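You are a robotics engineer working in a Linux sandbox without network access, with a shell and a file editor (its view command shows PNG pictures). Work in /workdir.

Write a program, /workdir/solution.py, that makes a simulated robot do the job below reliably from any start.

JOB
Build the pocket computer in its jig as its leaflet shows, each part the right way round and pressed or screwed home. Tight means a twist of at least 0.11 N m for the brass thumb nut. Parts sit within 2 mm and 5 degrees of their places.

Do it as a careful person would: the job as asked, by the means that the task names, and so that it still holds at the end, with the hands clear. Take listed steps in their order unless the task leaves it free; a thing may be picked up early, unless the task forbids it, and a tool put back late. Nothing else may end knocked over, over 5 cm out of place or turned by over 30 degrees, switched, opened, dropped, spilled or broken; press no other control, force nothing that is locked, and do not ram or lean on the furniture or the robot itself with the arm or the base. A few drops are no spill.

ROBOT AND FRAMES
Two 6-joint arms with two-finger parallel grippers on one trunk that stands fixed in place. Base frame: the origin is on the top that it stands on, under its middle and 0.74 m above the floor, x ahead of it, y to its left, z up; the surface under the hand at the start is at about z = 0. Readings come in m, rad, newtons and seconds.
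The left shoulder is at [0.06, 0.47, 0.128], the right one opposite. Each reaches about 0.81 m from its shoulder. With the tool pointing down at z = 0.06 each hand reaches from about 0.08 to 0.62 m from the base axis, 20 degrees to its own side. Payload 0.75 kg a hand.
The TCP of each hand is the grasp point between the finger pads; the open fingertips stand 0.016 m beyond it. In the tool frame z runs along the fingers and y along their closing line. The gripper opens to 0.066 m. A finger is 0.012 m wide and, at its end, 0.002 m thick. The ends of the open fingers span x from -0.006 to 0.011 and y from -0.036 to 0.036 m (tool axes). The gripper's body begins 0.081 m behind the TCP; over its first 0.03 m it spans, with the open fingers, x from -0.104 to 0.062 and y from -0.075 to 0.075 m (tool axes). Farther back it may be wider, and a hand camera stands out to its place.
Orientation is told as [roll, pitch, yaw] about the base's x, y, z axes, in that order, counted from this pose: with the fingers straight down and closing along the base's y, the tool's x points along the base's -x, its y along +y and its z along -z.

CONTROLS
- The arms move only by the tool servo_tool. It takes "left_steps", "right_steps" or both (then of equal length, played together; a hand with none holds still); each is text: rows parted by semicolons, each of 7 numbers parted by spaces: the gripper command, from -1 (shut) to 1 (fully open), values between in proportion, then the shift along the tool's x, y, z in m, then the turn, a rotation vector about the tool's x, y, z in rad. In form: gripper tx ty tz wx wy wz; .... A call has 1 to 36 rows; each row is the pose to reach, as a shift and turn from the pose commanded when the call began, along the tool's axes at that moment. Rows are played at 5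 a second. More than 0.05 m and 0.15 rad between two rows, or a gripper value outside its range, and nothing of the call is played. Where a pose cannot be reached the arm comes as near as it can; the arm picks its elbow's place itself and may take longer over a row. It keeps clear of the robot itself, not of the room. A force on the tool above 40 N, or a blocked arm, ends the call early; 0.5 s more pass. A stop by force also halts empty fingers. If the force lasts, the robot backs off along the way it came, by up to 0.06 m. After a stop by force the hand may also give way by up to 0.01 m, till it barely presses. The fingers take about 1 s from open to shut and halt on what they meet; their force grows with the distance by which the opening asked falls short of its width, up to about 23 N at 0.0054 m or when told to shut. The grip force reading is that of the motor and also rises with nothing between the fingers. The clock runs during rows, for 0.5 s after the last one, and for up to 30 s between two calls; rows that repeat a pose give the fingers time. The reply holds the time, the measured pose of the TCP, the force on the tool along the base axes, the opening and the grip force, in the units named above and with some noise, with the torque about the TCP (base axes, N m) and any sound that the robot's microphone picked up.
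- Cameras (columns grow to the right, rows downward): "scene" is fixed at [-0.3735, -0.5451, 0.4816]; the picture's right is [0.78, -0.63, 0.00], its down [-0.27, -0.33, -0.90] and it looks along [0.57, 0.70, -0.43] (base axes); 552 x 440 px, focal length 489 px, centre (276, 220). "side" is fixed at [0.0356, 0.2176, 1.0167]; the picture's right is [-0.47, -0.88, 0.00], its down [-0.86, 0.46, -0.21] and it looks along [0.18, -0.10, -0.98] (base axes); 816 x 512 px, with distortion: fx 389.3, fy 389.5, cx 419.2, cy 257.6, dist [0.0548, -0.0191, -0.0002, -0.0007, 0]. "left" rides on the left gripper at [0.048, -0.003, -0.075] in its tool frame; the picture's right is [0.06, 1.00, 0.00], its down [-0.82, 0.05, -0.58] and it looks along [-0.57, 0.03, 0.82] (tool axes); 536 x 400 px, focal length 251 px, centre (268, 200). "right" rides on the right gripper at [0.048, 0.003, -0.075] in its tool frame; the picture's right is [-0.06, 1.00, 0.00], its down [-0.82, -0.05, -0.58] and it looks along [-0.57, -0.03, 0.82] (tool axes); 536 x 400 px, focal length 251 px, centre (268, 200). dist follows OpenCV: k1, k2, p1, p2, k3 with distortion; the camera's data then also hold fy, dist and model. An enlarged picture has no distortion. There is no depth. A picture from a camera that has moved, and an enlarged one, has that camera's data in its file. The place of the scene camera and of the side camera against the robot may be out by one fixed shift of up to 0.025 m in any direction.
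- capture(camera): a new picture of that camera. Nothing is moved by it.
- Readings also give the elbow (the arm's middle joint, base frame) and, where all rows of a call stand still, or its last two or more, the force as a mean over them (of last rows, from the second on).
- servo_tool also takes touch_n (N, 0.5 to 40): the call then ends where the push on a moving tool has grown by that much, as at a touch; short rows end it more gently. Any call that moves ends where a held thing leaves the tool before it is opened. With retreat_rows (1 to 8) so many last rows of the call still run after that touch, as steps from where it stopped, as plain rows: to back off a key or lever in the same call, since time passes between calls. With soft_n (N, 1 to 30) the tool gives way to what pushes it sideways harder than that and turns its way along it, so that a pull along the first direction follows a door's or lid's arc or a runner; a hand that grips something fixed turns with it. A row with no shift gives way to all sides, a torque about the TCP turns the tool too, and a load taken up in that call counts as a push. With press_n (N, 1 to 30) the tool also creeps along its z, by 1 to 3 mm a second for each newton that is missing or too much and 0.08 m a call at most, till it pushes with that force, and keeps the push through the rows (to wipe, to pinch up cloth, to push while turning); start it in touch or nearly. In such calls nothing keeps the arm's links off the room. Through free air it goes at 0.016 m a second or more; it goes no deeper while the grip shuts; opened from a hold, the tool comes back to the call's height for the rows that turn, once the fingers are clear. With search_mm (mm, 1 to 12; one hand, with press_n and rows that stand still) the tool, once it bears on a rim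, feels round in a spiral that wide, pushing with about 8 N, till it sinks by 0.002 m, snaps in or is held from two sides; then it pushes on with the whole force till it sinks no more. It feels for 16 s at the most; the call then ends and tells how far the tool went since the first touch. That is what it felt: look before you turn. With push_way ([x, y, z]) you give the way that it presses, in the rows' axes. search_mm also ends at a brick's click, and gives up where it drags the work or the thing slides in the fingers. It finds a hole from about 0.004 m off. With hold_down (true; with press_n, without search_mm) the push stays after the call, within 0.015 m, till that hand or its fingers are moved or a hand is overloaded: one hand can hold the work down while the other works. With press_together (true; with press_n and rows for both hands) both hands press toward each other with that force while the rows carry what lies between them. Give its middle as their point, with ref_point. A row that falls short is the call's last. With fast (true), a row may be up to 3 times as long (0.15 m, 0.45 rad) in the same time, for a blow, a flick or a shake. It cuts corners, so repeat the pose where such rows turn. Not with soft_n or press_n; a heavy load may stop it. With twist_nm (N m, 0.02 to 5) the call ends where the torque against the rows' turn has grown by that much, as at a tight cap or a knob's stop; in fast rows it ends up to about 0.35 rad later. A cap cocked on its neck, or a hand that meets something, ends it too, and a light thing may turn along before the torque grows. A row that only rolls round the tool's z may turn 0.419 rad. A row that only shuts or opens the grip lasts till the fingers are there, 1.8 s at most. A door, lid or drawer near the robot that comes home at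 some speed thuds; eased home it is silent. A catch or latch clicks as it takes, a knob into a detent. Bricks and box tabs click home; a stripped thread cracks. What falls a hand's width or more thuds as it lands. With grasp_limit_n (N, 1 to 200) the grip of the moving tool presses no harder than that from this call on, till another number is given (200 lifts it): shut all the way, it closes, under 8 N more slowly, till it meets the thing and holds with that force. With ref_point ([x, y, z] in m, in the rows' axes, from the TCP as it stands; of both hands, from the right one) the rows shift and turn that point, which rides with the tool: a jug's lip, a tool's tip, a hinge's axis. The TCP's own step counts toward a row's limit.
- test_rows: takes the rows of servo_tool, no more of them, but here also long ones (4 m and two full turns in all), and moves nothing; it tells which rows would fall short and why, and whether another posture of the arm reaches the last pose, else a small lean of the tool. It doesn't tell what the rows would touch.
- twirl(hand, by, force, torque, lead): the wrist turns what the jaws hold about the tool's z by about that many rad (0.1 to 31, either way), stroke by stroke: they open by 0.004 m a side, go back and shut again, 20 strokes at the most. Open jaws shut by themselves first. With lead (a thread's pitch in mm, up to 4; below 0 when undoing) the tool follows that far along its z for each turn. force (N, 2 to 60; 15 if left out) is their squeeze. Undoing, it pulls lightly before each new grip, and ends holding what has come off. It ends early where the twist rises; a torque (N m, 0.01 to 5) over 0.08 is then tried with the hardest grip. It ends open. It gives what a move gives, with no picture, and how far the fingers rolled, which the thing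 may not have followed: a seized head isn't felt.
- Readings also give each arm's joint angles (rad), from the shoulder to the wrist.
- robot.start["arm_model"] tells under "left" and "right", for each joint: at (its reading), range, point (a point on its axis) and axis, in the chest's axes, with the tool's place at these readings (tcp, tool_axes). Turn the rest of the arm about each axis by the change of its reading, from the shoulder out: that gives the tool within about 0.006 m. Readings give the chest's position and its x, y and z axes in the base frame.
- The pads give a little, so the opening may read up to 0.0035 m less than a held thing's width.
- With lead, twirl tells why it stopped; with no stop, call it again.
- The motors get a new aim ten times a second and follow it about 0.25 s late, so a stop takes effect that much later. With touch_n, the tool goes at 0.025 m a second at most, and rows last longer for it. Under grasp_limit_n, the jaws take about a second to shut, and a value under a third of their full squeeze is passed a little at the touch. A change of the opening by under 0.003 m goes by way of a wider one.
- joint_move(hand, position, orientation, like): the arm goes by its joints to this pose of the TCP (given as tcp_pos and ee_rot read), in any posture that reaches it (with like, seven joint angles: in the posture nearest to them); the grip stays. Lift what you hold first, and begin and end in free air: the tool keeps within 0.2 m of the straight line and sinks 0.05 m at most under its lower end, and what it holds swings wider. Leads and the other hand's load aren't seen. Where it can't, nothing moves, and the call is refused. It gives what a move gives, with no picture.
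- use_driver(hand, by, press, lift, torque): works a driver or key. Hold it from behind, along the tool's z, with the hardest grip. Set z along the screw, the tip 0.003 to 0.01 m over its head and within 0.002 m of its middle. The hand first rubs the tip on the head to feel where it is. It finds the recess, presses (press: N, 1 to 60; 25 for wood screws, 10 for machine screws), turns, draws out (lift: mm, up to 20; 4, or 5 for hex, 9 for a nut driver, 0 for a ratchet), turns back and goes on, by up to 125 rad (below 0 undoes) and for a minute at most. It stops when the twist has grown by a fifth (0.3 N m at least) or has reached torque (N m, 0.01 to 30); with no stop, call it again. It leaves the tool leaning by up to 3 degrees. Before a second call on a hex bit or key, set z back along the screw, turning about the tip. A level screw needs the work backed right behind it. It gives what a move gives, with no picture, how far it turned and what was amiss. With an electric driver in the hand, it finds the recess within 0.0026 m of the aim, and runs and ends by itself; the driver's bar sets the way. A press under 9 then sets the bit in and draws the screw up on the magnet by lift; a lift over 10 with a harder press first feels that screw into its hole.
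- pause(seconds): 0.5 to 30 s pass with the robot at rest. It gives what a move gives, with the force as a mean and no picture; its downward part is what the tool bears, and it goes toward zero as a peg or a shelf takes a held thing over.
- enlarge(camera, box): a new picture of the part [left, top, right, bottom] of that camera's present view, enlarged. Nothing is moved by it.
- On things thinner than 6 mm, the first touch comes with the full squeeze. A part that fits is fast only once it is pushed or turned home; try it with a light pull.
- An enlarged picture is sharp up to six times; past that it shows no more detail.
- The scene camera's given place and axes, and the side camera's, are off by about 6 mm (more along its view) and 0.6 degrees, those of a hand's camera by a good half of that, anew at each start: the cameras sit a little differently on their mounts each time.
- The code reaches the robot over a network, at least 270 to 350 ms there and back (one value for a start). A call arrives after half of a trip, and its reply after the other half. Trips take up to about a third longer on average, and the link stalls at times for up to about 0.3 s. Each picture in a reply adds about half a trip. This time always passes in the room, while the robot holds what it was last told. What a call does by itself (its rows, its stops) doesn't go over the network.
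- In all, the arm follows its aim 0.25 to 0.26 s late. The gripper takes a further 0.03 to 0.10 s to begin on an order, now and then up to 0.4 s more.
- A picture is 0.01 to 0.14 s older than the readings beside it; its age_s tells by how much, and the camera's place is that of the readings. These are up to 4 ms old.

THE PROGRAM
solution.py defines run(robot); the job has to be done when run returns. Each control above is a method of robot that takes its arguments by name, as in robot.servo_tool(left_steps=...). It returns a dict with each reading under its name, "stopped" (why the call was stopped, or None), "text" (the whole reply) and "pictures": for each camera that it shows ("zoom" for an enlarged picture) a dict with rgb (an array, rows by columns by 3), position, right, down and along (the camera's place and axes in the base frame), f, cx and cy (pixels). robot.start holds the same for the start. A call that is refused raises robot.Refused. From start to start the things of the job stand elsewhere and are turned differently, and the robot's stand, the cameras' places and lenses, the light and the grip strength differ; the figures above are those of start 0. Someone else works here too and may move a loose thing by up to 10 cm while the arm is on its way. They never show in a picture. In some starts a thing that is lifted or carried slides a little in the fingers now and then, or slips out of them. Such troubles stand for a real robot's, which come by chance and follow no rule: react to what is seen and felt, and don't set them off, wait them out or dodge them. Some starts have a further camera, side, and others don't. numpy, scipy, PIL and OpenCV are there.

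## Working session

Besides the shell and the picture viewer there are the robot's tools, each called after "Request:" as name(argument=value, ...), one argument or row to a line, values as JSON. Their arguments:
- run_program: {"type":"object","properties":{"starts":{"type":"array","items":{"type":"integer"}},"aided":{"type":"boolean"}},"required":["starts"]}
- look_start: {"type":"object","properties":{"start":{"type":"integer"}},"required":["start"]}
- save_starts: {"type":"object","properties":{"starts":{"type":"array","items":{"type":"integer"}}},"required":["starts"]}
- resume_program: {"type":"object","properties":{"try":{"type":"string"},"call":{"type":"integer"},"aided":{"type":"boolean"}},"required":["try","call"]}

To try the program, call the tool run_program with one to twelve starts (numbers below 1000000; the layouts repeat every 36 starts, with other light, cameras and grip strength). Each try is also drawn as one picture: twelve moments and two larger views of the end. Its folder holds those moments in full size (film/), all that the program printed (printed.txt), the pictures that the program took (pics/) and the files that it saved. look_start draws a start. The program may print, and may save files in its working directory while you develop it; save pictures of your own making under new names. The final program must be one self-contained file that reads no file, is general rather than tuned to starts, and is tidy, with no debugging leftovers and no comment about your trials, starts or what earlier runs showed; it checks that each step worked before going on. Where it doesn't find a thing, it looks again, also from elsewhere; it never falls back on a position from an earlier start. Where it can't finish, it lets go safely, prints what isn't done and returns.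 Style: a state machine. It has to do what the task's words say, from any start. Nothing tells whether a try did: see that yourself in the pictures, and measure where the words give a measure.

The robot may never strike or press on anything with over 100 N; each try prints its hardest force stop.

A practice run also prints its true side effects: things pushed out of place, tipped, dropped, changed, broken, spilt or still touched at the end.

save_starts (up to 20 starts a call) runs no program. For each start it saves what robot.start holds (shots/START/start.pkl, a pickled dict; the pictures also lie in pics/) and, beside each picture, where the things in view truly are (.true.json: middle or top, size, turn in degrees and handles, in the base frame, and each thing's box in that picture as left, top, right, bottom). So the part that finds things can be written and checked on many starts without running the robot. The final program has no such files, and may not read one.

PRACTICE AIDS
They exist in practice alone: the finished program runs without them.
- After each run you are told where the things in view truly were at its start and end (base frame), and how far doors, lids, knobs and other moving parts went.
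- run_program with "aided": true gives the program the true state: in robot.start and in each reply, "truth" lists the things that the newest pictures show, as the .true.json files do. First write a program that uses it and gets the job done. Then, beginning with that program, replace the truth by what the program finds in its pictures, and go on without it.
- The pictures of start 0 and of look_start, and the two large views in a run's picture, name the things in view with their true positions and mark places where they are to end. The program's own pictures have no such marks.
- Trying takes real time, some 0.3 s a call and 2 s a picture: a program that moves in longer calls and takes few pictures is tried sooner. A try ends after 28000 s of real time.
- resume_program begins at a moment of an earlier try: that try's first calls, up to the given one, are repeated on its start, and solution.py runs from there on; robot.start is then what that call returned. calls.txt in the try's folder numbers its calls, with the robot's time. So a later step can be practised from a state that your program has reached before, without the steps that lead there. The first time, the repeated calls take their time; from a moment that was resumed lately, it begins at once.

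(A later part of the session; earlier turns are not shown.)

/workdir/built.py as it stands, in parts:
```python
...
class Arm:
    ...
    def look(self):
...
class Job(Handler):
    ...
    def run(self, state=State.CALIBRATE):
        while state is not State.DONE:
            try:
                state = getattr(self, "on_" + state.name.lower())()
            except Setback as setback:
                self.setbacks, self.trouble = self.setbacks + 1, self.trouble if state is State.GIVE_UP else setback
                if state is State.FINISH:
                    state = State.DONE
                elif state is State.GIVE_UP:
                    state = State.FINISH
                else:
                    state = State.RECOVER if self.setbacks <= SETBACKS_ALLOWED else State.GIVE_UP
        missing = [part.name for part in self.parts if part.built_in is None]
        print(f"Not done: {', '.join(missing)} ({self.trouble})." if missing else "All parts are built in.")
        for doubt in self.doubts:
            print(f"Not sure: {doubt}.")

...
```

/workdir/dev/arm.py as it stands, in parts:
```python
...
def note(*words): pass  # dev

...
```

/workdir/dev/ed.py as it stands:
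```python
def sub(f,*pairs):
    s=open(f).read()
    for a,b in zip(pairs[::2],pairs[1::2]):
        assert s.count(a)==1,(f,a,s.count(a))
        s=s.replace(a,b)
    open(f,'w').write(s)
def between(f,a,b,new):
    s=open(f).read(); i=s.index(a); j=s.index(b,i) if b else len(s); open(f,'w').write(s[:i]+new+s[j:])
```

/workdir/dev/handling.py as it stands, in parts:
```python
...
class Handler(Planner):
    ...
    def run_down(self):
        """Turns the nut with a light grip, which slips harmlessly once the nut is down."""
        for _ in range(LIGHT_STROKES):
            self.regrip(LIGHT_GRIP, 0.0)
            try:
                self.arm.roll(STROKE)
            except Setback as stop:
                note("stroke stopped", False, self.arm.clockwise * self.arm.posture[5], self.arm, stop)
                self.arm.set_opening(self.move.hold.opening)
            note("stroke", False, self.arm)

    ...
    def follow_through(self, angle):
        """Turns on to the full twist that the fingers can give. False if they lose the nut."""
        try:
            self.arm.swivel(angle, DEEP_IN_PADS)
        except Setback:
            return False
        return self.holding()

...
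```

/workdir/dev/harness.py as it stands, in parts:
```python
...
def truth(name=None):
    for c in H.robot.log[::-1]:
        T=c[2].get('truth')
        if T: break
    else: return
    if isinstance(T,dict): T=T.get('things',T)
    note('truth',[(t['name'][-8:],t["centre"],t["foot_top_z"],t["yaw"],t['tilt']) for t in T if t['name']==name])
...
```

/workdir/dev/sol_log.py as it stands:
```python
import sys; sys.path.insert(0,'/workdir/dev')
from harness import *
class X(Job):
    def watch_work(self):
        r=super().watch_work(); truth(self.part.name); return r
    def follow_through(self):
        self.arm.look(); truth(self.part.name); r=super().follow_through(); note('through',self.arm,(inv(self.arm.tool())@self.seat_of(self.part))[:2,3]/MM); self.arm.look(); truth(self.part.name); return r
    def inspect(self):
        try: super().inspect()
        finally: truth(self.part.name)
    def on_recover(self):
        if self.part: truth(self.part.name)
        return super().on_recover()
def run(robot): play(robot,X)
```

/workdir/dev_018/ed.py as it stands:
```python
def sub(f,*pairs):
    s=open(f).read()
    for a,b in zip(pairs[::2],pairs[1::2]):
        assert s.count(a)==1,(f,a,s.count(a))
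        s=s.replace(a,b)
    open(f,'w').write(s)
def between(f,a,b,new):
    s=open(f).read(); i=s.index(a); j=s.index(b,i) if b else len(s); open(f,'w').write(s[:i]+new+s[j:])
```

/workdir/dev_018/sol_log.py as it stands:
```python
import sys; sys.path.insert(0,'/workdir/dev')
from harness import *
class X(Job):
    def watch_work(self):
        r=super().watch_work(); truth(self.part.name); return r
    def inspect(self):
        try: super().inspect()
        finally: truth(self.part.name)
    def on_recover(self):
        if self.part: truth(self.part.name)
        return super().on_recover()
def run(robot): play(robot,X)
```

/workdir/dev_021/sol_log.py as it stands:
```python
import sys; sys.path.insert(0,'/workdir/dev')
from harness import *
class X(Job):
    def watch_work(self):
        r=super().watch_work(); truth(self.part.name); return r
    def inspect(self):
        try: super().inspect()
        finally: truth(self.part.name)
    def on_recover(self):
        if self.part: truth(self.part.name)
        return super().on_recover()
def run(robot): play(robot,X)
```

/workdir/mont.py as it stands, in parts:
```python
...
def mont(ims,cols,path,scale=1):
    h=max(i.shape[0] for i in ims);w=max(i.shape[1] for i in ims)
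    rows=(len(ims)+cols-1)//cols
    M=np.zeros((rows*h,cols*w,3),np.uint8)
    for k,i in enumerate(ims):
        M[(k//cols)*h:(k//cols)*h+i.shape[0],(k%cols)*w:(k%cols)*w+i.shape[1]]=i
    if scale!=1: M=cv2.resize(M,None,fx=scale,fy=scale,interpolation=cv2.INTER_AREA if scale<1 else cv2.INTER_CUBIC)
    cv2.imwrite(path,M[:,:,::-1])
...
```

```bash
cd /workdir/dev; python - <<'E'
from ed import *
sub('handling.py',
'''            except Setback as stop:
                note("stroke stopped", False, self.arm.clockwise * self.arm.posture[5], self.arm, stop)
''','''            except Setback:
                note("stroke stopped", False, self.arm.clockwise * self.arm.posture[5], self.arm)
''')
sub('job.py',
'''            except Setback as setback:
                note("SETBACK", setback)
''','''            except Exception as setback:        # whatever went wrong, the hand must not be left in the work
                note("SETBACK", setback, "" if isinstance(setback, Setback) else __import__("traceback").format_exc())
''')
sub('sol_log.py','''    def follow_through(self):
        self.arm.look(); truth(self.part.name); r=super().follow_through();''','''    def follow_through(self,angle):
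        self.arm.look(); truth(self.part.name); r=super().follow_through(angle);''')
E
cd /workdir; python build.py solution.py; ls resume.txt 2>&1; python -c "import solution; print(solution.run)"; cp solution.py built.py; rm -rf dev_027; mkdir dev_027; cp dev/{geom,solids,vision,models,arm,finder,bench,parts,seeing,planner,handling,job}.py dev_027/
```

```text
solution.py 2139 lines; longest 120 over 120: 0
ls: cannot access 'resume.txt': No such file or directory
<function run at 0x7ff177467ba0>
```

Request:
run_program(
  starts=[1010,1012,1023,1026,1029,1037,1038,1039,1040,1009],
  aided=false,
)

```text
start 1010: the program ran to its end; ended at 1356 s after 776 calls; force stops 0; side effects: none; picture: runs/027_start1010/film.png
truly, at the start (base frame, m): main board middle [0.106, -0.092, 0.005], turned -68.0 degrees; round speaker middle [0.418, -0.327, 0.006], turned 104.0 degrees; middle frame middle [0.114, 0.26, 0.012], turned 88.0 degrees; processor module middle [0.223, -0.224, 0.004], turned -87.0 degrees; copper heat sink middle [0.064, -0.201, 0.005], turned -141.0 degrees; lithium cell middle [0.286, 0.139, 0.009], turned 149.0 degrees; lithium cell middle [0.227, 0.203, 0.009], turned 134.0 degrees; brass thumb nut middle [0.247, -0.153, 0.006], turned -115.0 degrees; brass thumb nut middle [0.197, -0.357, 0.006], turned -173.0 degrees; screen unit middle [0.379, 0.247, 0.006], turned -73.0 degrees; keyboard unit middle [0.36, -0.197, 0.006], turned 71.0 degrees; back shell middle [0.245, 0.0, 0.023], turned -90.0 degrees; pocket computer leaflet middle [0.554, -0.045, 0.133], turned -88.0 degrees; red banana plug middle [0.175, -0.438, 0.006], turned -1.0 degrees; yellow banana plug middle [0.241, -0.458, 0.006], turned -1.0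 degrees; black banana plug middle [0.305, -0.483, 0.006], turned -1.0 degrees
truly, at the end (base frame, m): main board middle [0.275, 0.001, 0.018], turned -90.0 degrees; round speaker middle [0.272, -0.029, 0.021], turned 13.0 degrees; middle frame middle [0.244, 0.001, 0.02], turned -90.0 degrees; processor module middle [0.272, 0.029, 0.019], turned -90.0 degrees; copper heat sink middle [0.272, 0.029, 0.026], turned 90.0 degrees; lithium cell middle [0.212, 0.028, 0.02], turned -90.0 degrees; lithium cell middle [0.212, -0.028, 0.02], turned -90.0 degrees; brass thumb nut middle [0.245, 0.063, 0.037], turned 124.0 degrees; brass thumb nut middle [0.245, -0.047, 0.037], turned -14.0 degrees; screen unit middle [0.281, 0.001, 0.034], turned -90.0 degrees; keyboard unit middle [0.208, 0.001, 0.034], turned -90.0 degrees; yellow banana plug middle [0.241, -0.458, 0.006], turned -1.0 degrees; red banana plug middle [0.175, -0.438, 0.006], turned -1.0 degrees; black banana plug middle [0.305, -0.483, 0.006], turned -1.0 degrees; scorched board middle [0.25, 0.605, 0.008], turned -97.0 degrees; green banana plug middle [0.274, -0.628, 0.006], turned -1.0 degrees
All parts are built in.

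start 1012: the program ran to its end; ended at 1452 s after 814 calls; force stops 0; side effects: none; picture: runs/027_start1012/film.png
truly, at the start (base frame, m): main board middle [0.115, -0.191, 0.005], turned -13.0 degrees; round speaker middle [0.175, -0.114, 0.006], turned -158.0 degrees; middle frame middle [0.168, 0.192, 0.012], turned -81.0 degrees; processor module middle [0.163, -0.341, 0.004], turned -159.0 degrees; copper heat sink middle [0.437, -0.221, 0.005], turned -58.0 degrees; lithium cell middle [0.52, 0.255, 0.009], turned 30.0 degrees; lithium cell middle [0.439, 0.051, 0.009], turned -74.0 degrees; brass thumb nut middle [0.267, -0.138, 0.006], turned 3.0 degrees; brass thumb nut middle [0.347, -0.053, 0.006], turned -33.0 degrees; screen unit middle [0.376, 0.224, 0.006], turned -82.0 degrees; keyboard unit middle [0.366, -0.194, 0.006], turned -93.0 degrees; back shell middle [0.245, 0.0, 0.023], turned -90.0 degrees; pocket computer leaflet middle [0.574, 0.002, 0.133], turned -89.0 degrees; black banana plug middle [0.305, -0.483, 0.006], turned -1.0 degrees; red banana plug middle [0.175, -0.438, 0.006], turned -1.0 degrees; green banana plug middle [0.274, -0.628, 0.006], turned -1.0 degrees
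truly, at the end (base frame, m): main board middle [0.275, 0.0, 0.018], turned -89.0 degrees; round speaker middle [0.272, -0.031, 0.021], turned 110.0 degrees; middle frame middle [0.245, 0.001, 0.02], turned -90.0 degrees; processor module middle [0.272, 0.028, 0.019], turned -89.0 degrees; copper heat sink middle [0.272, 0.028, 0.026], turned 90.0 degrees; lithium cell middle [0.212, -0.028, 0.02], turned -90.0 degrees; lithium cell middle [0.212, 0.028, 0.02], turned -90.0 degrees; brass thumb nut middle [0.245, 0.062, 0.037], turned -112.0 degrees; brass thumb nut middle [0.245, -0.048, 0.037], turned -121.0 degrees; screen unit middle [0.281, 0.001, 0.034], turned -90.0 degrees; keyboard unit middle [0.208, 0.0, 0.034], turned -90.0 degrees; yellow banana plug middle [0.241, -0.458, 0.006], turned -1.0 degrees; red banana plug middle [0.175, -0.438, 0.006], turned -1.0 degrees; black banana plug middle [0.305, -0.483, 0.006], turned -1.0 degrees; scorched board middle [0.25, 0.605, 0.008], turned -97.0 degrees; green banana plug middle [0.274, -0.628, 0.006], turned -1.0 degrees
All parts are built in.

start 1023: the program ran to its end; ended at 1966 s after 1193 calls; force stops 0; side effects: none; picture: runs/027_start1023/film.png
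truly, at the start (base frame, m): main board middle [0.082, -0.275, 0.005], turned -119.0 degrees; round speaker middle [0.186, -0.358, 0.006], turned 158.0 degrees; middle frame middle [0.14, 0.269, 0.012], turned -24.0 degrees; processor module middle [0.205, -0.192, 0.004], turned 42.0 degrees; copper heat sink middle [0.322, -0.306, 0.005], turned 29.0 degrees; lithium cell middle [0.128, -0.035, 0.009], turned 149.0 degrees; lithium cell middle [0.367, -0.104, 0.011], turned 114.0 degrees; brass thumb nut middle [0.448, -0.144, 0.006], turned 52.0 degrees; brass thumb nut middle [0.193, -0.311, 0.006], turned -20.0 degrees; screen unit middle [0.396, 0.189, 0.006], turned -98.0 degrees; keyboard unit middle [0.44, -0.335, 0.006], turned 179.0 degrees; black banana plug middle [0.305, -0.483, 0.006], turned -1.0 degrees; yellow banana plug middle [0.241, -0.458, 0.006], turned -1.0 degrees; scorched board middle [0.25, 0.605, 0.008], turned -97.0 degrees; red banana plug middle [0.175, -0.438, 0.006], turned -1.0 degrees; dock leaflet middle [0.449, 0.745, 0.133], turned -90.0 degrees
truly, at the end (base frame, m): main board middle [0.275, 0.0, 0.018], turned -90.0 degrees; round speaker middle [0.272, -0.03, 0.021], turned 128.0 degrees; middle frame middle [0.244, 0.001, 0.02], turned -90.0 degrees; processor module middle [0.272, 0.028, 0.019], turned -90.0 degrees; copper heat sink middle [0.272, 0.028, 0.026], turned -90.0 degrees; lithium cell middle [0.212, -0.028, 0.02], turned -91.0 degrees; lithium cell middle [0.212, 0.028, 0.021], turned -90.0 degrees; brass thumb nut middle [0.245, -0.048, 0.037], turned 139.0 degrees; brass thumb nut middle [0.245, 0.062, 0.037], turned 156.0 degrees; screen unit middle [0.28, 0.001, 0.034], turned -90.0 degrees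; keyboard unit middle [0.208, 0.001, 0.034], turned -90.0 degrees; yellow banana plug middle [0.241, -0.458, 0.006], turned -1.0 degrees; red banana plug middle [0.175, -0.438, 0.006], turned -1.0 degrees; black banana plug middle [0.305, -0.483, 0.006], turned -1.0 degrees; scorched board middle [0.25, 0.605, 0.008], turned -97.0 degrees; green banana plug middle [0.274, -0.628, 0.006], turned -1.0 degrees
All parts are built in.

start 1026: the program ran to its end; ended at 1358 s after 766 calls; force stops 0; side effects: none; picture: runs/027_start1026/film.png
truly, at the start (base frame, m): main board middle [0.162, -0.215, 0.005], turned -92.0 degrees; round speaker middle [0.145, -0.371, 0.006], turned 125.0 degrees; middle frame middle [0.082, 0.23, 0.012], turned 0.0 degrees; processor module middle [0.254, -0.332, 0.004], turned -41.0 degrees; copper heat sink middle [0.36, -0.307, 0.005], turned -173.0 degrees; lithium cell middle [0.43, -0.018, 0.009], turned -118.0 degrees; lithium cell middle [0.375, 0.0, 0.013], turned -92.0 degrees; brass thumb nut middle [0.129, -0.084, 0.006], turned 117.0 degrees; brass thumb nut middle [0.103, -0.182, 0.006], turned 28.0 degrees; screen unit middle [0.328, 0.254, 0.006], turned -107.0 degrees; keyboard unit middle [0.338, -0.194, 0.006], turned 45.0 degrees; back shell middle [0.245, 0.0, 0.023], turned -90.0 degrees; pocket computer leaflet middle [0.563, -0.057, 0.133], turned -91.0 degrees; yellow banana plug middle [0.241, -0.458, 0.006], turned -1.0 degrees; black banana plug middle [0.305, -0.483, 0.006], turned -1.0 degrees; red banana plug middle [0.175, -0.438, 0.006], turned -1.0 degrees
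truly, at the end (base frame, m): main board middle [0.275, 0.0, 0.018], turned -90.0 degrees; round speaker middle [0.272, -0.031, 0.021], turned 80.0 degrees; middle frame middle [0.244, 0.001, 0.02], turned -90.0 degrees; processor module middle [0.272, 0.028, 0.019], turned -91.0 degrees; copper heat sink middle [0.272, 0.028, 0.026], turned 90.0 degrees; lithium cell middle [0.212, 0.028, 0.021], turned -90.0 degrees; lithium cell middle [0.212, -0.028, 0.021], turned -91.0 degrees; brass thumb nut middle [0.245, 0.062, 0.037], turned -52.0 degrees; brass thumb nut middle [0.245, -0.048, 0.037], turned -104.0 degrees; screen unit middle [0.281, 0.0, 0.034], turned -90.0 degrees; keyboard unit middle [0.208, 0.001, 0.034], turned -90.0 degrees; yellow banana plug middle [0.241, -0.458, 0.006], turned -1.0 degrees; red banana plug middle [0.175, -0.438, 0.006], turned -1.0 degrees; black banana plug middle [0.305, -0.483, 0.006], turned -1.0 degrees; scorched board middle [0.25, 0.605, 0.008], turned -97.0 degrees; green banana plug middle [0.274, -0.628, 0.006], turned -1.0 degrees
All parts are built in.

start 1029: the program ran to its end; ended at 1746 s after 1004 calls; force stops 0; side effects: none; picture: runs/027_start1029/film.png
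truly, at the start (base frame, m): main board middle [0.084, -0.309, 0.005], turned 160.0 degrees; round speaker middle [0.227, -0.149, 0.006], turned -162.0 degrees; middle frame middle [0.148, 0.271, 0.012], turned -40.0 degrees; processor module middle [0.537, -0.225, 0.004], turned 69.0 degrees; copper heat sink middle [0.279, 0.126, 0.005], turned -8.0 degrees; lithium cell middle [0.432, -0.065, 0.009], turned 157.0 degrees; lithium cell middle [0.122, 0.004, 0.009], turned 87.0 degrees; brass thumb nut middle [0.303, -0.115, 0.006], turned -47.0 degrees; brass thumb nut middle [0.139, -0.229, 0.006], turned -57.0 degrees; screen unit middle [0.385, 0.291, 0.006], turned -129.0 degrees; keyboard unit middle [0.371, -0.248, 0.006], turned -81.0 degrees; back shell middle [0.245, 0.0, 0.023], turned -90.0 degrees; pocket computer leaflet middle [0.578, 0.039, 0.133], turned -89.0 degrees; black banana plug middle [0.305, -0.483, 0.006], turned -1.0 degrees; yellow banana plug middle [0.241, -0.458, 0.006], turned -1.0 degrees; red banana plug middle [0.175, -0.438, 0.006], turned -1.0 degrees
truly, at the end (base frame, m): main board middle [0.275, 0.0, 0.018], turned -90.0 degrees; round speaker middle [0.272, -0.029, 0.021], turned 108.0 degrees; middle frame middle [0.245, 0.0, 0.02], turned -90.0 degrees; processor module middle [0.272, 0.028, 0.019], turned -90.0 degrees; copper heat sink middle [0.272, 0.028, 0.026], turned -180.0 degrees; lithium cell middle [0.212, -0.028, 0.021], turned -89.0 degrees; lithium cell middle [0.212, 0.028, 0.021], turned -90.0 degrees; brass thumb nut middle [0.245, -0.048, 0.037], turned -169.0 degrees; brass thumb nut middle [0.245, 0.062, 0.037], turned -139.0 degrees; screen unit middle [0.281, 0.0, 0.034], turned -90.0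 degrees; keyboard unit middle [0.209, 0.0, 0.034], turned -90.0 degrees; yellow banana plug middle [0.241, -0.458, 0.006], turned -1.0 degrees; red banana plug middle [0.175, -0.438, 0.006], turned -1.0 degrees; black banana plug middle [0.305, -0.483, 0.006], turned -1.0 degrees; scorched board middle [0.25, 0.605, 0.008], turned -97.0 degrees; green banana plug middle [0.274, -0.628, 0.006], turned -1.0 degrees
All parts are built in.

start 1037: the program ran to its end; ended at 1435 s after 806 calls; force stops 0; side effects: none; picture: runs/027_start1037/film.png
truly, at the start (base frame, m): main board middle [0.014, -0.196, 0.005], turned -157.0 degrees; round speaker middle [0.395, -0.296, 0.006], turned -66.0 degrees; middle frame middle [0.127, 0.292, 0.012], turned 57.0 degrees; processor module middle [0.095, -0.289, 0.004], turned 123.0 degrees; copper heat sink middle [0.13, -0.096, 0.005], turned 9.0 degrees; lithium cell middle [0.319, 0.237, 0.009], turned -58.0 degrees; lithium cell middle [0.334, 0.116, 0.009], turned -100.0 degrees; brass thumb nut middle [0.375, -0.253, 0.006], turned -115.0 degrees; brass thumb nut middle [0.212, -0.109, 0.006], turned 31.0 degrees; screen unit middle [0.464, 0.367, 0.006], turned 180.0 degrees; keyboard unit middle [0.316, -0.124, 0.006], turned -125.0 degrees; back shell middle [0.245, 0.05, 0.023], turned -90.0 degrees; pocket computer leaflet middle [0.565, 0.066, 0.133], turned -86.0 degrees; black banana plug middle [0.305, -0.433, 0.006], turned -1.0 degrees; yellow banana plug middle [0.241, -0.408, 0.006], turned -1.0 degrees; red banana plug middle [0.175, -0.388, 0.006], turned -1.0 degrees
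truly, at the end (base frame, m): main board middle [0.275, 0.05, 0.018], turned -90.0 degrees; round speaker middle [0.273, 0.02, 0.021], turned -155.0 degrees; middle frame middle [0.245, 0.05, 0.02], turned -90.0 degrees; processor module middle [0.272, 0.078, 0.019], turned -91.0 degrees; copper heat sink middle [0.272, 0.078, 0.026], turned 1.0 degrees; lithium cell middle [0.212, 0.078, 0.021], turned -89.0 degrees; lithium cell middle [0.212, 0.022, 0.021], turned -90.0 degrees; brass thumb nut middle [0.245, 0.112, 0.037], turned 124.0 degrees; brass thumb nut middle [0.245, 0.002, 0.037], turned -156.0 degrees; screen unit middle [0.281, 0.05, 0.034], turned -90.0 degrees; keyboard unit middle [0.209, 0.05, 0.034], turned -90.0 degrees; yellow banana plug middle [0.241, -0.408, 0.006], turned -1.0 degrees; black banana plug middle [0.305, -0.433, 0.006], turned -1.0 degrees; red banana plug middle [0.175, -0.388, 0.006], turned -1.0 degrees; green banana plug middle [0.274, -0.578, 0.006], turned -1.0 degrees; blue banana plug middle [0.208, -0.588, 0.006], turned -1.0 degrees
All parts are built in.

start 1038: the program ran to its end; ended at 1354 s after 800 calls; force stops 0; side effects: none; picture: runs/027_start1038/film.png
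truly, at the start (base frame, m): main board middle [0.028, -0.242, 0.005], turned 118.0 degrees; round speaker middle [0.264, -0.201, 0.006], turned 40.0 degrees; middle frame middle [0.068, 0.294, 0.012], turned -104.0 degrees; processor module middle [0.118, -0.18, 0.004], turned -89.0 degrees; copper heat sink middle [0.122, -0.091, 0.005], turned 171.0 degrees; lithium cell middle [0.371, 0.171, 0.009], turned -56.0 degrees; lithium cell middle [0.292, -0.037, 0.009], turned -98.0 degrees; brass thumb nut middle [0.232, -0.085, 0.006], turned 28.0 degrees; brass thumb nut middle [0.205, -0.025, 0.006], turned 90.0 degrees; screen unit middle [0.358, 0.295, 0.006], turned -85.0 degrees; keyboard unit middle [0.365, -0.106, 0.006], turned -83.0 degrees; pocket computer leaflet middle [0.527, 0.203, 0.133], turned -92.0 degrees; back shell middle [0.195, 0.1, 0.023], turned -90.0 degrees; black banana plug middle [0.255, -0.383, 0.006], turned -1.0 degrees; yellow banana plug middle [0.191, -0.358, 0.006], turned -1.0 degrees; red banana plug middle [0.125, -0.338, 0.006], turned -1.0 degrees
truly, at the end (base frame, m): main board middle [0.225, 0.101, 0.018], turned -90.0 degrees; round speaker middle [0.222, 0.071, 0.021], turned -50.0 degrees; middle frame middle [0.195, 0.1, 0.02], turned -90.0 degrees; processor module middle [0.222, 0.129, 0.019], turned -90.0 degrees; copper heat sink middle [0.222, 0.129, 0.026], turned -1.0 degrees; lithium cell middle [0.162, 0.128, 0.02], turned -90.0 degrees; lithium cell middle [0.162, 0.072, 0.02], turned -90.0 degrees; brass thumb nut middle [0.195, 0.052, 0.037], turned -99.0 degrees; brass thumb nut middle [0.195, 0.162, 0.037], turned -121.0 degrees; screen unit middle [0.231, 0.1, 0.034], turned -90.0 degrees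; keyboard unit middle [0.158, 0.1, 0.034], turned -90.0 degrees; black banana plug middle [0.255, -0.383, 0.006], turned -1.0 degrees; yellow banana plug middle [0.191, -0.358, 0.006], turned -1.0 degrees; red banana plug middle [0.125, -0.338, 0.006], turned -1.0 degrees; green banana plug middle [0.224, -0.528, 0.006], turned -1.0 degrees; blue banana plug middle [0.158, -0.538, 0.006], turned -1.0 degrees
All parts are built in.

start 1039: the program ran to its end; ended at 1395 s after 776 calls; force stops 0; side effects: none; picture: runs/027_start1039/film.png
truly, at the start (base frame, m): main board middle [0.113, -0.065, 0.005], turned 166.0 degrees; round speaker middle [0.067, -0.329, 0.006], turned 124.0 degrees; middle frame middle [0.147, 0.288, 0.012], turned 112.0 degrees; processor module middle [0.42, -0.209, 0.004], turned 15.0 degrees; copper heat sink middle [0.192, -0.153, 0.005], turned -29.0 degrees; lithium cell middle [0.29, -0.041, 0.009], turned 71.0 degrees; lithium cell middle [0.407, 0.121, 0.011], turned 30.0 degrees; brass thumb nut middle [0.141, -0.133, 0.006], turned 65.0 degrees; brass thumb nut middle [0.286, -0.229, 0.006], turned 106.0 degrees; screen unit middle [0.344, 0.345, 0.006], turned -159.0 degrees; keyboard unit middle [0.39, -0.07, 0.006], turned -91.0 degrees; back shell middle [0.245, 0.1, 0.023], turned -90.0 degrees; pocket computer leaflet middle [0.563, 0.058, 0.133], turned -92.0 degrees; yellow banana plug middle [0.241, -0.358, 0.006], turned -1.0 degrees; black banana plug middle [0.305, -0.383, 0.006], turned -1.0 degrees; red banana plug middle [0.175, -0.338, 0.006], turned -1.0 degrees
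truly, at the end (base frame, m): main board middle [0.275, 0.099, 0.018], turned -90.0 degrees; round speaker middle [0.272, 0.07, 0.021], turned -148.0 degrees; middle frame middle [0.245, 0.1, 0.02], turned -90.0 degrees; processor module middle [0.272, 0.127, 0.019], turned -90.0 degrees; copper heat sink middle [0.272, 0.127, 0.026], turned -180.0 degrees; lithium cell middle [0.212, 0.072, 0.02], turned -90.0 degrees; lithium cell middle [0.212, 0.128, 0.021], turned -90.0 degrees; brass thumb nut middle [0.245, 0.052, 0.037], turned -119.0 degrees; brass thumb nut middle [0.245, 0.162, 0.037], turned -51.0 degrees; screen unit middle [0.281, 0.1, 0.034], turned -90.0 degrees; keyboard unit middle [0.208, 0.1, 0.034], turned -90.0 degrees; yellow banana plug middle [0.241, -0.358, 0.006], turned -1.0 degrees; black banana plug middle [0.305, -0.383, 0.006], turned -1.0 degrees; red banana plug middle [0.175, -0.338, 0.006], turned -1.0 degrees; green banana plug middle [0.274, -0.528, 0.006], turned -1.0 degrees; blue banana plug middle [0.208, -0.538, 0.006], turned -1.0 degrees
All parts are built in.

start 1040: the program ran to its end; ended at 1663 s after 892 calls; force stops 0; side effects: none; picture: runs/027_start1040/film.png
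truly, at the start (base frame, m): main board middle [0.101, -0.154, 0.005], turned -65.0 degrees; round speaker middle [0.273, -0.27, 0.006], turned 158.0 degrees; middle frame middle [0.155, 0.218, 0.012], turned -41.0 degrees; processor module middle [0.099, -0.36, 0.004], turned 122.0 degrees; copper heat sink middle [0.143, -0.035, 0.005], turned 118.0 degrees; lithium cell middle [0.462, 0.086, 0.009], turned 101.0 degrees; lithium cell middle [0.354, -0.08, 0.011], turned -171.0 degrees; brass thumb nut middle [0.216, -0.35, 0.006], turned -43.0 degrees; brass thumb nut middle [0.32, -0.223, 0.006], turned -48.0 degrees; screen unit middle [0.344, 0.205, 0.006], turned 96.0 degrees; keyboard unit middle [0.451, -0.263, 0.006], turned -136.0 degrees; back shell middle [0.245, 0.0, 0.023], turned -90.0 degrees; pocket computer leaflet middle [0.577, 0.052, 0.133], turned -92.0 degrees; yellow banana plug middle [0.241, -0.458, 0.006], turned -1.0 degrees; red banana plug middle [0.175, -0.438, 0.006], turned -1.0 degrees; black banana plug middle [0.305, -0.483, 0.006], turned -1.0 degrees
truly, at the end (base frame, m): main board middle [0.275, 0.0, 0.018], turned -90.0 degrees; round speaker middle [0.272, -0.031, 0.021], turned 68.0 degrees; middle frame middle [0.245, 0.0, 0.02], turned -90.0 degrees; processor module middle [0.272, 0.028, 0.019], turned -90.0 degrees; copper heat sink middle [0.272, 0.028, 0.026], turned 0.0 degrees; lithium cell middle [0.212, -0.028, 0.02], turned -90.0 degrees; lithium cell middle [0.212, 0.028, 0.02], turned -90.0 degrees; brass thumb nut middle [0.245, -0.048, 0.037], turned -161.0 degrees; brass thumb nut middle [0.245, 0.062, 0.037], turned -164.0 degrees; screen unit middle [0.281, 0.0, 0.034], turned -90.0 degrees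; keyboard unit middle [0.209, 0.0, 0.034], turned -90.0 degrees; yellow banana plug middle [0.241, -0.458, 0.006], turned -1.0 degrees; red banana plug middle [0.175, -0.438, 0.006], turned -1.0 degrees; black banana plug middle [0.305, -0.483, 0.006], turned -1.0 degrees; scorched board middle [0.25, 0.605, 0.008], turned -97.0 degrees; green banana plug middle [0.274, -0.628, 0.006], turned -1.0 degrees
All parts are built in.

start 1009: the program ran to its end; ended at 1280 s after 725 calls; force stops 0; side effects: none; picture: runs/027_start1009/film.png
truly, at the start (base frame, m): main board middle [0.186, -0.184, 0.005], turned -106.0 degrees; round speaker middle [-0.007, -0.1, 0.006], turned 32.0 degrees; middle frame middle [0.207, 0.267, 0.012], turned -87.0 degrees; processor module middle [-0.004, -0.191, 0.004], turned 65.0 degrees; copper heat sink middle [0.272, -0.199, 0.005], turned -78.0 degrees; lithium cell middle [0.473, 0.243, 0.009], turned 81.0 degrees; lithium cell middle [0.034, 0.116, 0.009], turned -16.0 degrees; brass thumb nut middle [0.088, -0.24, 0.006], turned -28.0 degrees; brass thumb nut middle [0.255, -0.143, 0.006], turned 117.0 degrees; screen unit middle [0.373, 0.201, 0.006], turned -90.0 degrees; keyboard unit middle [0.268, -0.347, 0.006], turned -166.0 degrees; back shell middle [0.245, 0.0, 0.023], turned -90.0 degrees; pocket computer leaflet middle [0.567, -0.011, 0.133], turned -88.0 degrees; yellow banana plug middle [0.241, -0.458, 0.006], turned -1.0 degrees; red banana plug middle [0.175, -0.438, 0.006], turned -1.0 degrees; black banana plug middle [0.305, -0.483, 0.006], turned -1.0 degrees
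truly, at the end (base frame, m): main board middle [0.275, 0.0, 0.018], turned -90.0 degrees; round speaker middle [0.272, -0.03, 0.021], turned 93.0 degrees; middle frame middle [0.244, -0.001, 0.02], turned -90.0 degrees; processor module middle [0.272, 0.028, 0.019], turned -90.0 degrees; copper heat sink middle [0.272, 0.028, 0.026], turned -180.0 degrees; lithium cell middle [0.212, 0.028, 0.021], turned -90.0 degrees; lithium cell middle [0.212, -0.028, 0.02], turned -90.0 degrees; brass thumb nut middle [0.245, 0.062, 0.037], turned 159.0 degrees; brass thumb nut middle [0.245, -0.048, 0.037], turned -11.0 degrees; screen unit middle [0.281, -0.001, 0.034], turned -90.0 degrees; keyboard unit middle [0.208, -0.001, 0.034], turned -90.0 degrees; yellow banana plug middle [0.241, -0.458, 0.006], turned -1.0 degrees; red banana plug middle [0.175, -0.438, 0.006], turned -1.0 degrees; black banana plug middle [0.305, -0.483, 0.006], turned -1.0 degrees; scorched board middle [0.25, 0.605, 0.008], turned -97.0 degrees; green banana plug middle [0.274, -0.628, 0.006], turned -1.0 degrees
All parts are built in.
```

```bash
cd /workdir; ls runs/027_start1023; cat runs/027_start1023/printed.txt; head -c 1500 runs/027_start1023/calls.txt; echo; grep -n -i -E 'twist' runs/027_start1023/calls.txt | cut -c1-300 | head -20; ls runs/027_start1023/pics | wc -l; du -sh runs/027_start1023
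```

```text
calls.txt
film
film.png
pics
printed.txt
solution.py
All parts are built in.
1 1.1 s joint_move
2 5.6 s servo_tool
3 5.9 s capture
4 9.8 s servo_tool
5 10.1 s capture
6 14.9 s servo_tool
7 15.2 s capture
8 19.5 s servo_tool
9 19.9 s capture
10 24.7 s servo_tool
11 25.0 s capture
12 29.9 s servo_tool
13 30.4 s capture
14 34.8 s servo_tool
15 35.1 s capture
16 38.0 s servo_tool
17 38.3 s capture
18 41.3 s servo_tool
19 41.6 s capture
20 44.5 s servo_tool
21 44.9 s capture
22 47.7 s servo_tool
23 48.1 s capture
24 50.6 s servo_tool
25 50.9 s capture
26 54.4 s servo_tool
27 55.5 s joint_move
28 59.8 s servo_tool
29 60.1 s capture
30 64.2 s servo_tool
31 64.6 s capture
32 69.2 s servo_tool
33 69.5 s capture
34 73.8 s servo_tool
35 74.1 s capture
36 79.1 s servo_tool
37 79.4 s capture
38 84.2 s servo_tool
39 84.5 s capture
40 89.0 s servo_tool
41 89.4 s capture
42 92.3 s servo_tool
43 92.6 s capture
44 95.5 s servo_tool
45 95.8 s capture
46 98.7 s servo_tool
47 99.0 s capture
48 101.9 s servo_tool
49 102.3 s capture
50 104.8 s servo_tool
51 105.2 s capture
52 139.8 s servo_tool
53 140.1 s capture
54 144.3 s servo_tool
55 144.7 s capture
56 147.2 s servo_tool
57 147.6 s capture
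58 149.5 s servo_tool
59 150.9 s servo_tool
60 152.4 s servo_tool
61 153.8 s servo_tool
62 155.3 s servo_tool
63 155.6 s capture
64 158.1 s servo_tool
65 158.4 s capture
66 160.9 s servo_tool
67 161.2 s capture
68 165.5 s servo_tool
69 165.9 s capture
70 168.0 s servo_tool
71 168.3 s capture
72 170.7 s servo_tool
73 171.1 s capture
74 173.0 s servo_tool
75 174.4 s servo_tool
76 175.9 
738
90M	runs/027_start1023
```

View /workdir/runs/027_start1023/film.png

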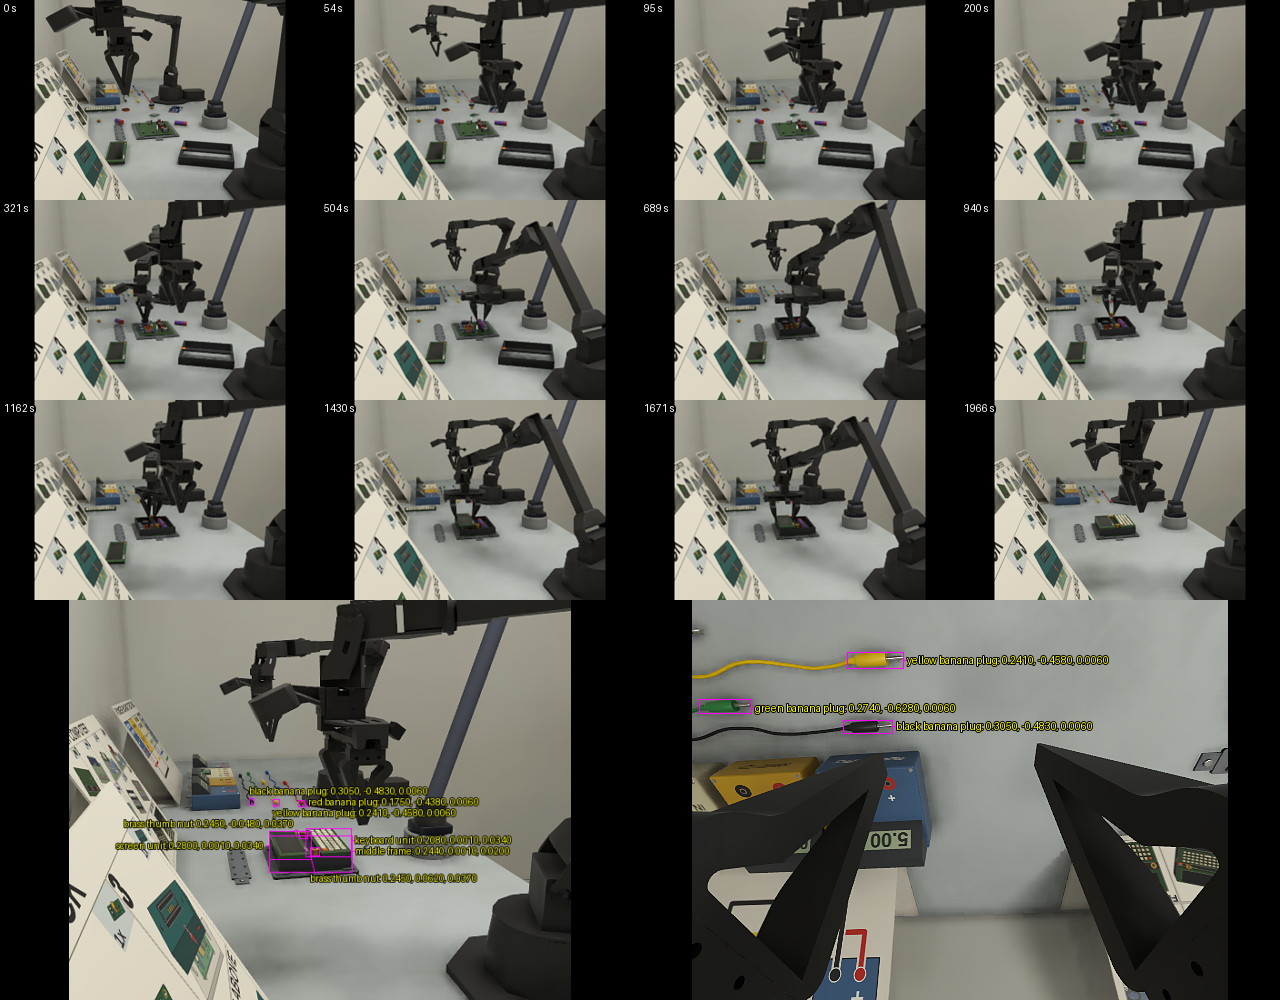

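```bash
cd /workdir; for r in runs/027_*; do echo $r pauses: $(grep -E 'pause' $r/calls.txt | awk '{printf "%s(%ss) ",$1,$2}') joint_moves: $(grep -c joint_move $r/calls.txt); done; ls runs/027_start1023/pics | sed -n '1,6p;560,600p' | tr '\n' ' '; cat mont.py
```

```text
runs/027_start1009 pauses: 110(229.9s) joint_moves: 11
runs/027_start1010 pauses: joint_moves: 12
runs/027_start1012 pauses: 201(392.6s) joint_moves: 10
runs/027_start1023 pauses: 842(1434.3s) 1106(1810.9s) joint_moves: 10
runs/027_start1026 pauses: 212(386.6s) joint_moves: 10
runs/027_start1029 pauses: 87(187.3s) 110(229.7s) 152(296.6s) 195(365.1s) 231(424.8s) 253(464.1s) 922(1609.0s) joint_moves: 15
runs/027_start1037 pauses: joint_moves: 10
runs/027_start1038 pauses: joint_moves: 9
runs/027_start1039 pauses: 356(649.4s) joint_moves: 10
runs/027_start1040 pauses: 142(326.9s) 238(493.7s) joint_moves: 11
000_left.json 000_left.png 000_right.json 000_right.png 000_scene.json 000_scene.png 652_right.png 660_right.json 660_right.png 675_right.json 675_right.png 689_right.json 689_right.png 704_right.json 704_right.png 716_right.json 716_right.png 719_left.json 719_left.png 721_left.json 721_left.png 723_left.json 723_left.png 725_left.json 725_left.png 727_left.json 727_left.png 729_left.json 729_left.png 731_left.json 731_left.png 733_left.json 733_left.png 735_left.json 735_left.png 737_left.json 737_left.png 739_left.json 739_left.png 741_left.json 741_left.png 743_left.json 743_left.png 746_left.json 746_left.png 752_left.json 752_left.png import sys,pickle,numpy as np,cv2
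def mont(ims,cols,path,scale=1):
    h=max(i.shape[0] for i in ims);w=max(i.shape[1] for i in ims)
    rows=(len(ims)+cols-1)//cols
    M=np.zeros((rows*h,cols*w,3),np.uint8)
    for k,i in enumerate(ims):
        M[(k//cols)*h:(k//cols)*h+i.shape[0],(k%cols)*w:(k%cols)*w+i.shape[1]]=i
    if scale!=1: M=cv2.resize(M,None,fx=scale,fy=scale,interpolation=cv2.INTER_AREA if scale<1 else cv2.INTER_CUBIC)
    cv2.imwrite(path,M[:,:,::-1])
if __name__=='__main__':
    cam=sys.argv[1]; ims=[]
    for s in sys.argv[3:]:
        d=pickle.load(open(f'shots/{s}/start.pkl','rb'))
        im=d['pictures'][cam]['rgb'].copy()
        cv2.putText(im,s,(5,25),0,0.9,(255,0,0),2)
        ims.append(im)
    mont(ims,int(sys.argv[2]),'/tmp/m.png')
```

```bash
cd /workdir; cat > pm2.py <<'E'
import sys,glob,cv2,re
from mont import mont
run,cols,scale=sys.argv[1],int(sys.argv[2]),float(sys.argv[3]); ims=[]
fs={int(re.findall(r'(\d+)_',f.split('/')[-1])[0]):f for f in glob.glob(f'runs/{run}/pics/*.png') if 'scene' not in f and 'side' not in f}
for a in sys.argv[4:]:
    lo,hi=(list(map(int,a.split('-')))*2)[:2]
    for n in sorted(fs):
        if lo<=n<=hi:
            im=cv2.resize(cv2.imread(fs[n])[:,:,::-1],(536,400)); cv2.putText(im,fs[n].split('/')[-1][:-4],(5,35),0,1.2,(255,0,0),3); ims.append(im)
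print(len(ims)); mont(ims,cols,'/tmp/m.png',scale)
E
python pm2.py 027_start1029 6 0.45 54-156; sed -n '52,260p' runs/027_start1029/calls.txt | awk '{printf "%s%s ", $1, substr($4,1,1)}'
```

```text
24
52c 53s 54c 55s 56c 57s 58c 59s 60s 61s 62s 63s 64c 65s 66s 67s 68s 69s 70s 71c 72s 73s 74s 75s 76s 77c 78s 79s 80s 81s 82s 83c 84s 85c 86s 87p 88s 89s 90j 91s 92s 93s 94c 95s 96c 97s 98c 99s 100c 101s 102s 103s 104s 105s 106c 107s 108c 109s 110p 111s 112s 113j 114s 115s 116s 117c 118s 119c 120s 121c 122s 123c 124s 125s 126s 127s 128s 129c 130s 131s 132s 133s 134s 135c 136s 137s 138s 139s 140s 141c 142s 143s 144s 145s 146s 147s 148c 149s 150c 151s 152p 153s 154s 155j 156s 157s 158s 159c 160s 161c 162s 163c 164s 165c 166s 167s 168s 169s 170s 171c 172s 173s 174s 175s 176s 177s 178c 179s 180s 181s 182s 183s 184s 185c 186s 187s 188s 189s 190s 191c 192s 193c 194s 195p 196s 197s 198j 199s 200s 201s 202c 203s 204c 205s 206c 207s 208c 209s 210s 211s 212s 213s 214c 215s 216s 217s 218s 219s 220s 221c 222s 223s 224s 225s 226s 227c 228s 229c 230s 231p 232s 233s 234j 235s 236s 237s 238c 239s 240c 241s 242c 243s 244c 245s 246s 247s 248s 249c 250s 251c 252s 253p 254s 255s 256j 257s 258s 259s 260c 
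```

View /tmp/m.png

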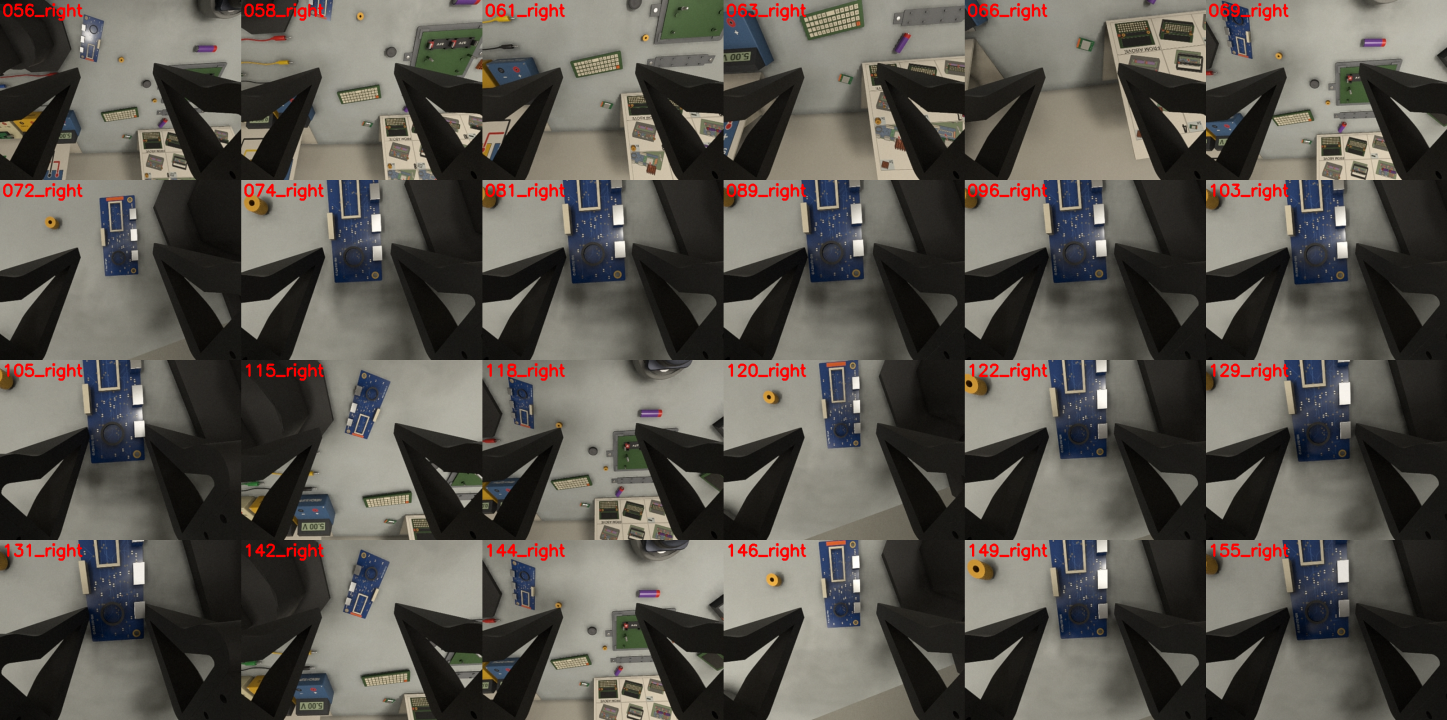

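```bash
cd /workdir; cp solution.py final_027.py; python - <<'E'
import glob,collections,re
c=collections.defaultdict(list)
for d in sorted(glob.glob('runs/0[12]*_start*')):
    r,s=re.findall(r'(\d+)_start(\d+)',d)[0]
    if int(r)>=18: c[int(s)%36].append(r)
for k in range(36): print(k,c[k],end='; ')
E
cp dev/sol_log.py solution.py
```

```text
0 ['018', '025']; 1 ['023', '027']; 2 ['018', '027']; 3 ['020', '023']; 4 ['018', '027']; 5 ['019', '020', '026']; 6 ['020', '025', '026']; 7 ['019', '026']; 8 ['019', '026']; 9 ['018', '019', '026']; 10 ['020', '023']; 11 ['019', '020', '026']; 12 ['021', '022', '025']; 13 ['023']; 14 ['019', '026']; 15 ['021', '027']; 16 ['018', '025', '026']; 17 ['021']; 18 ['020', '027']; 19 ['021']; 20 ['021']; 21 ['019', '027']; 22 ['021']; 23 ['021']; 24 ['021']; 25 ['021', '025']; 26 ['021']; 27 ['023']; 28 ['023', '025']; 29 ['019', '027']; 30 ['018', '027']; 31 ['020', '027']; 32 ['020', '023', '025', '025', '027']; 33 ['023', '024', '025', '026']; 34 ['023', '025', '026']; 35 ['023']; 
```

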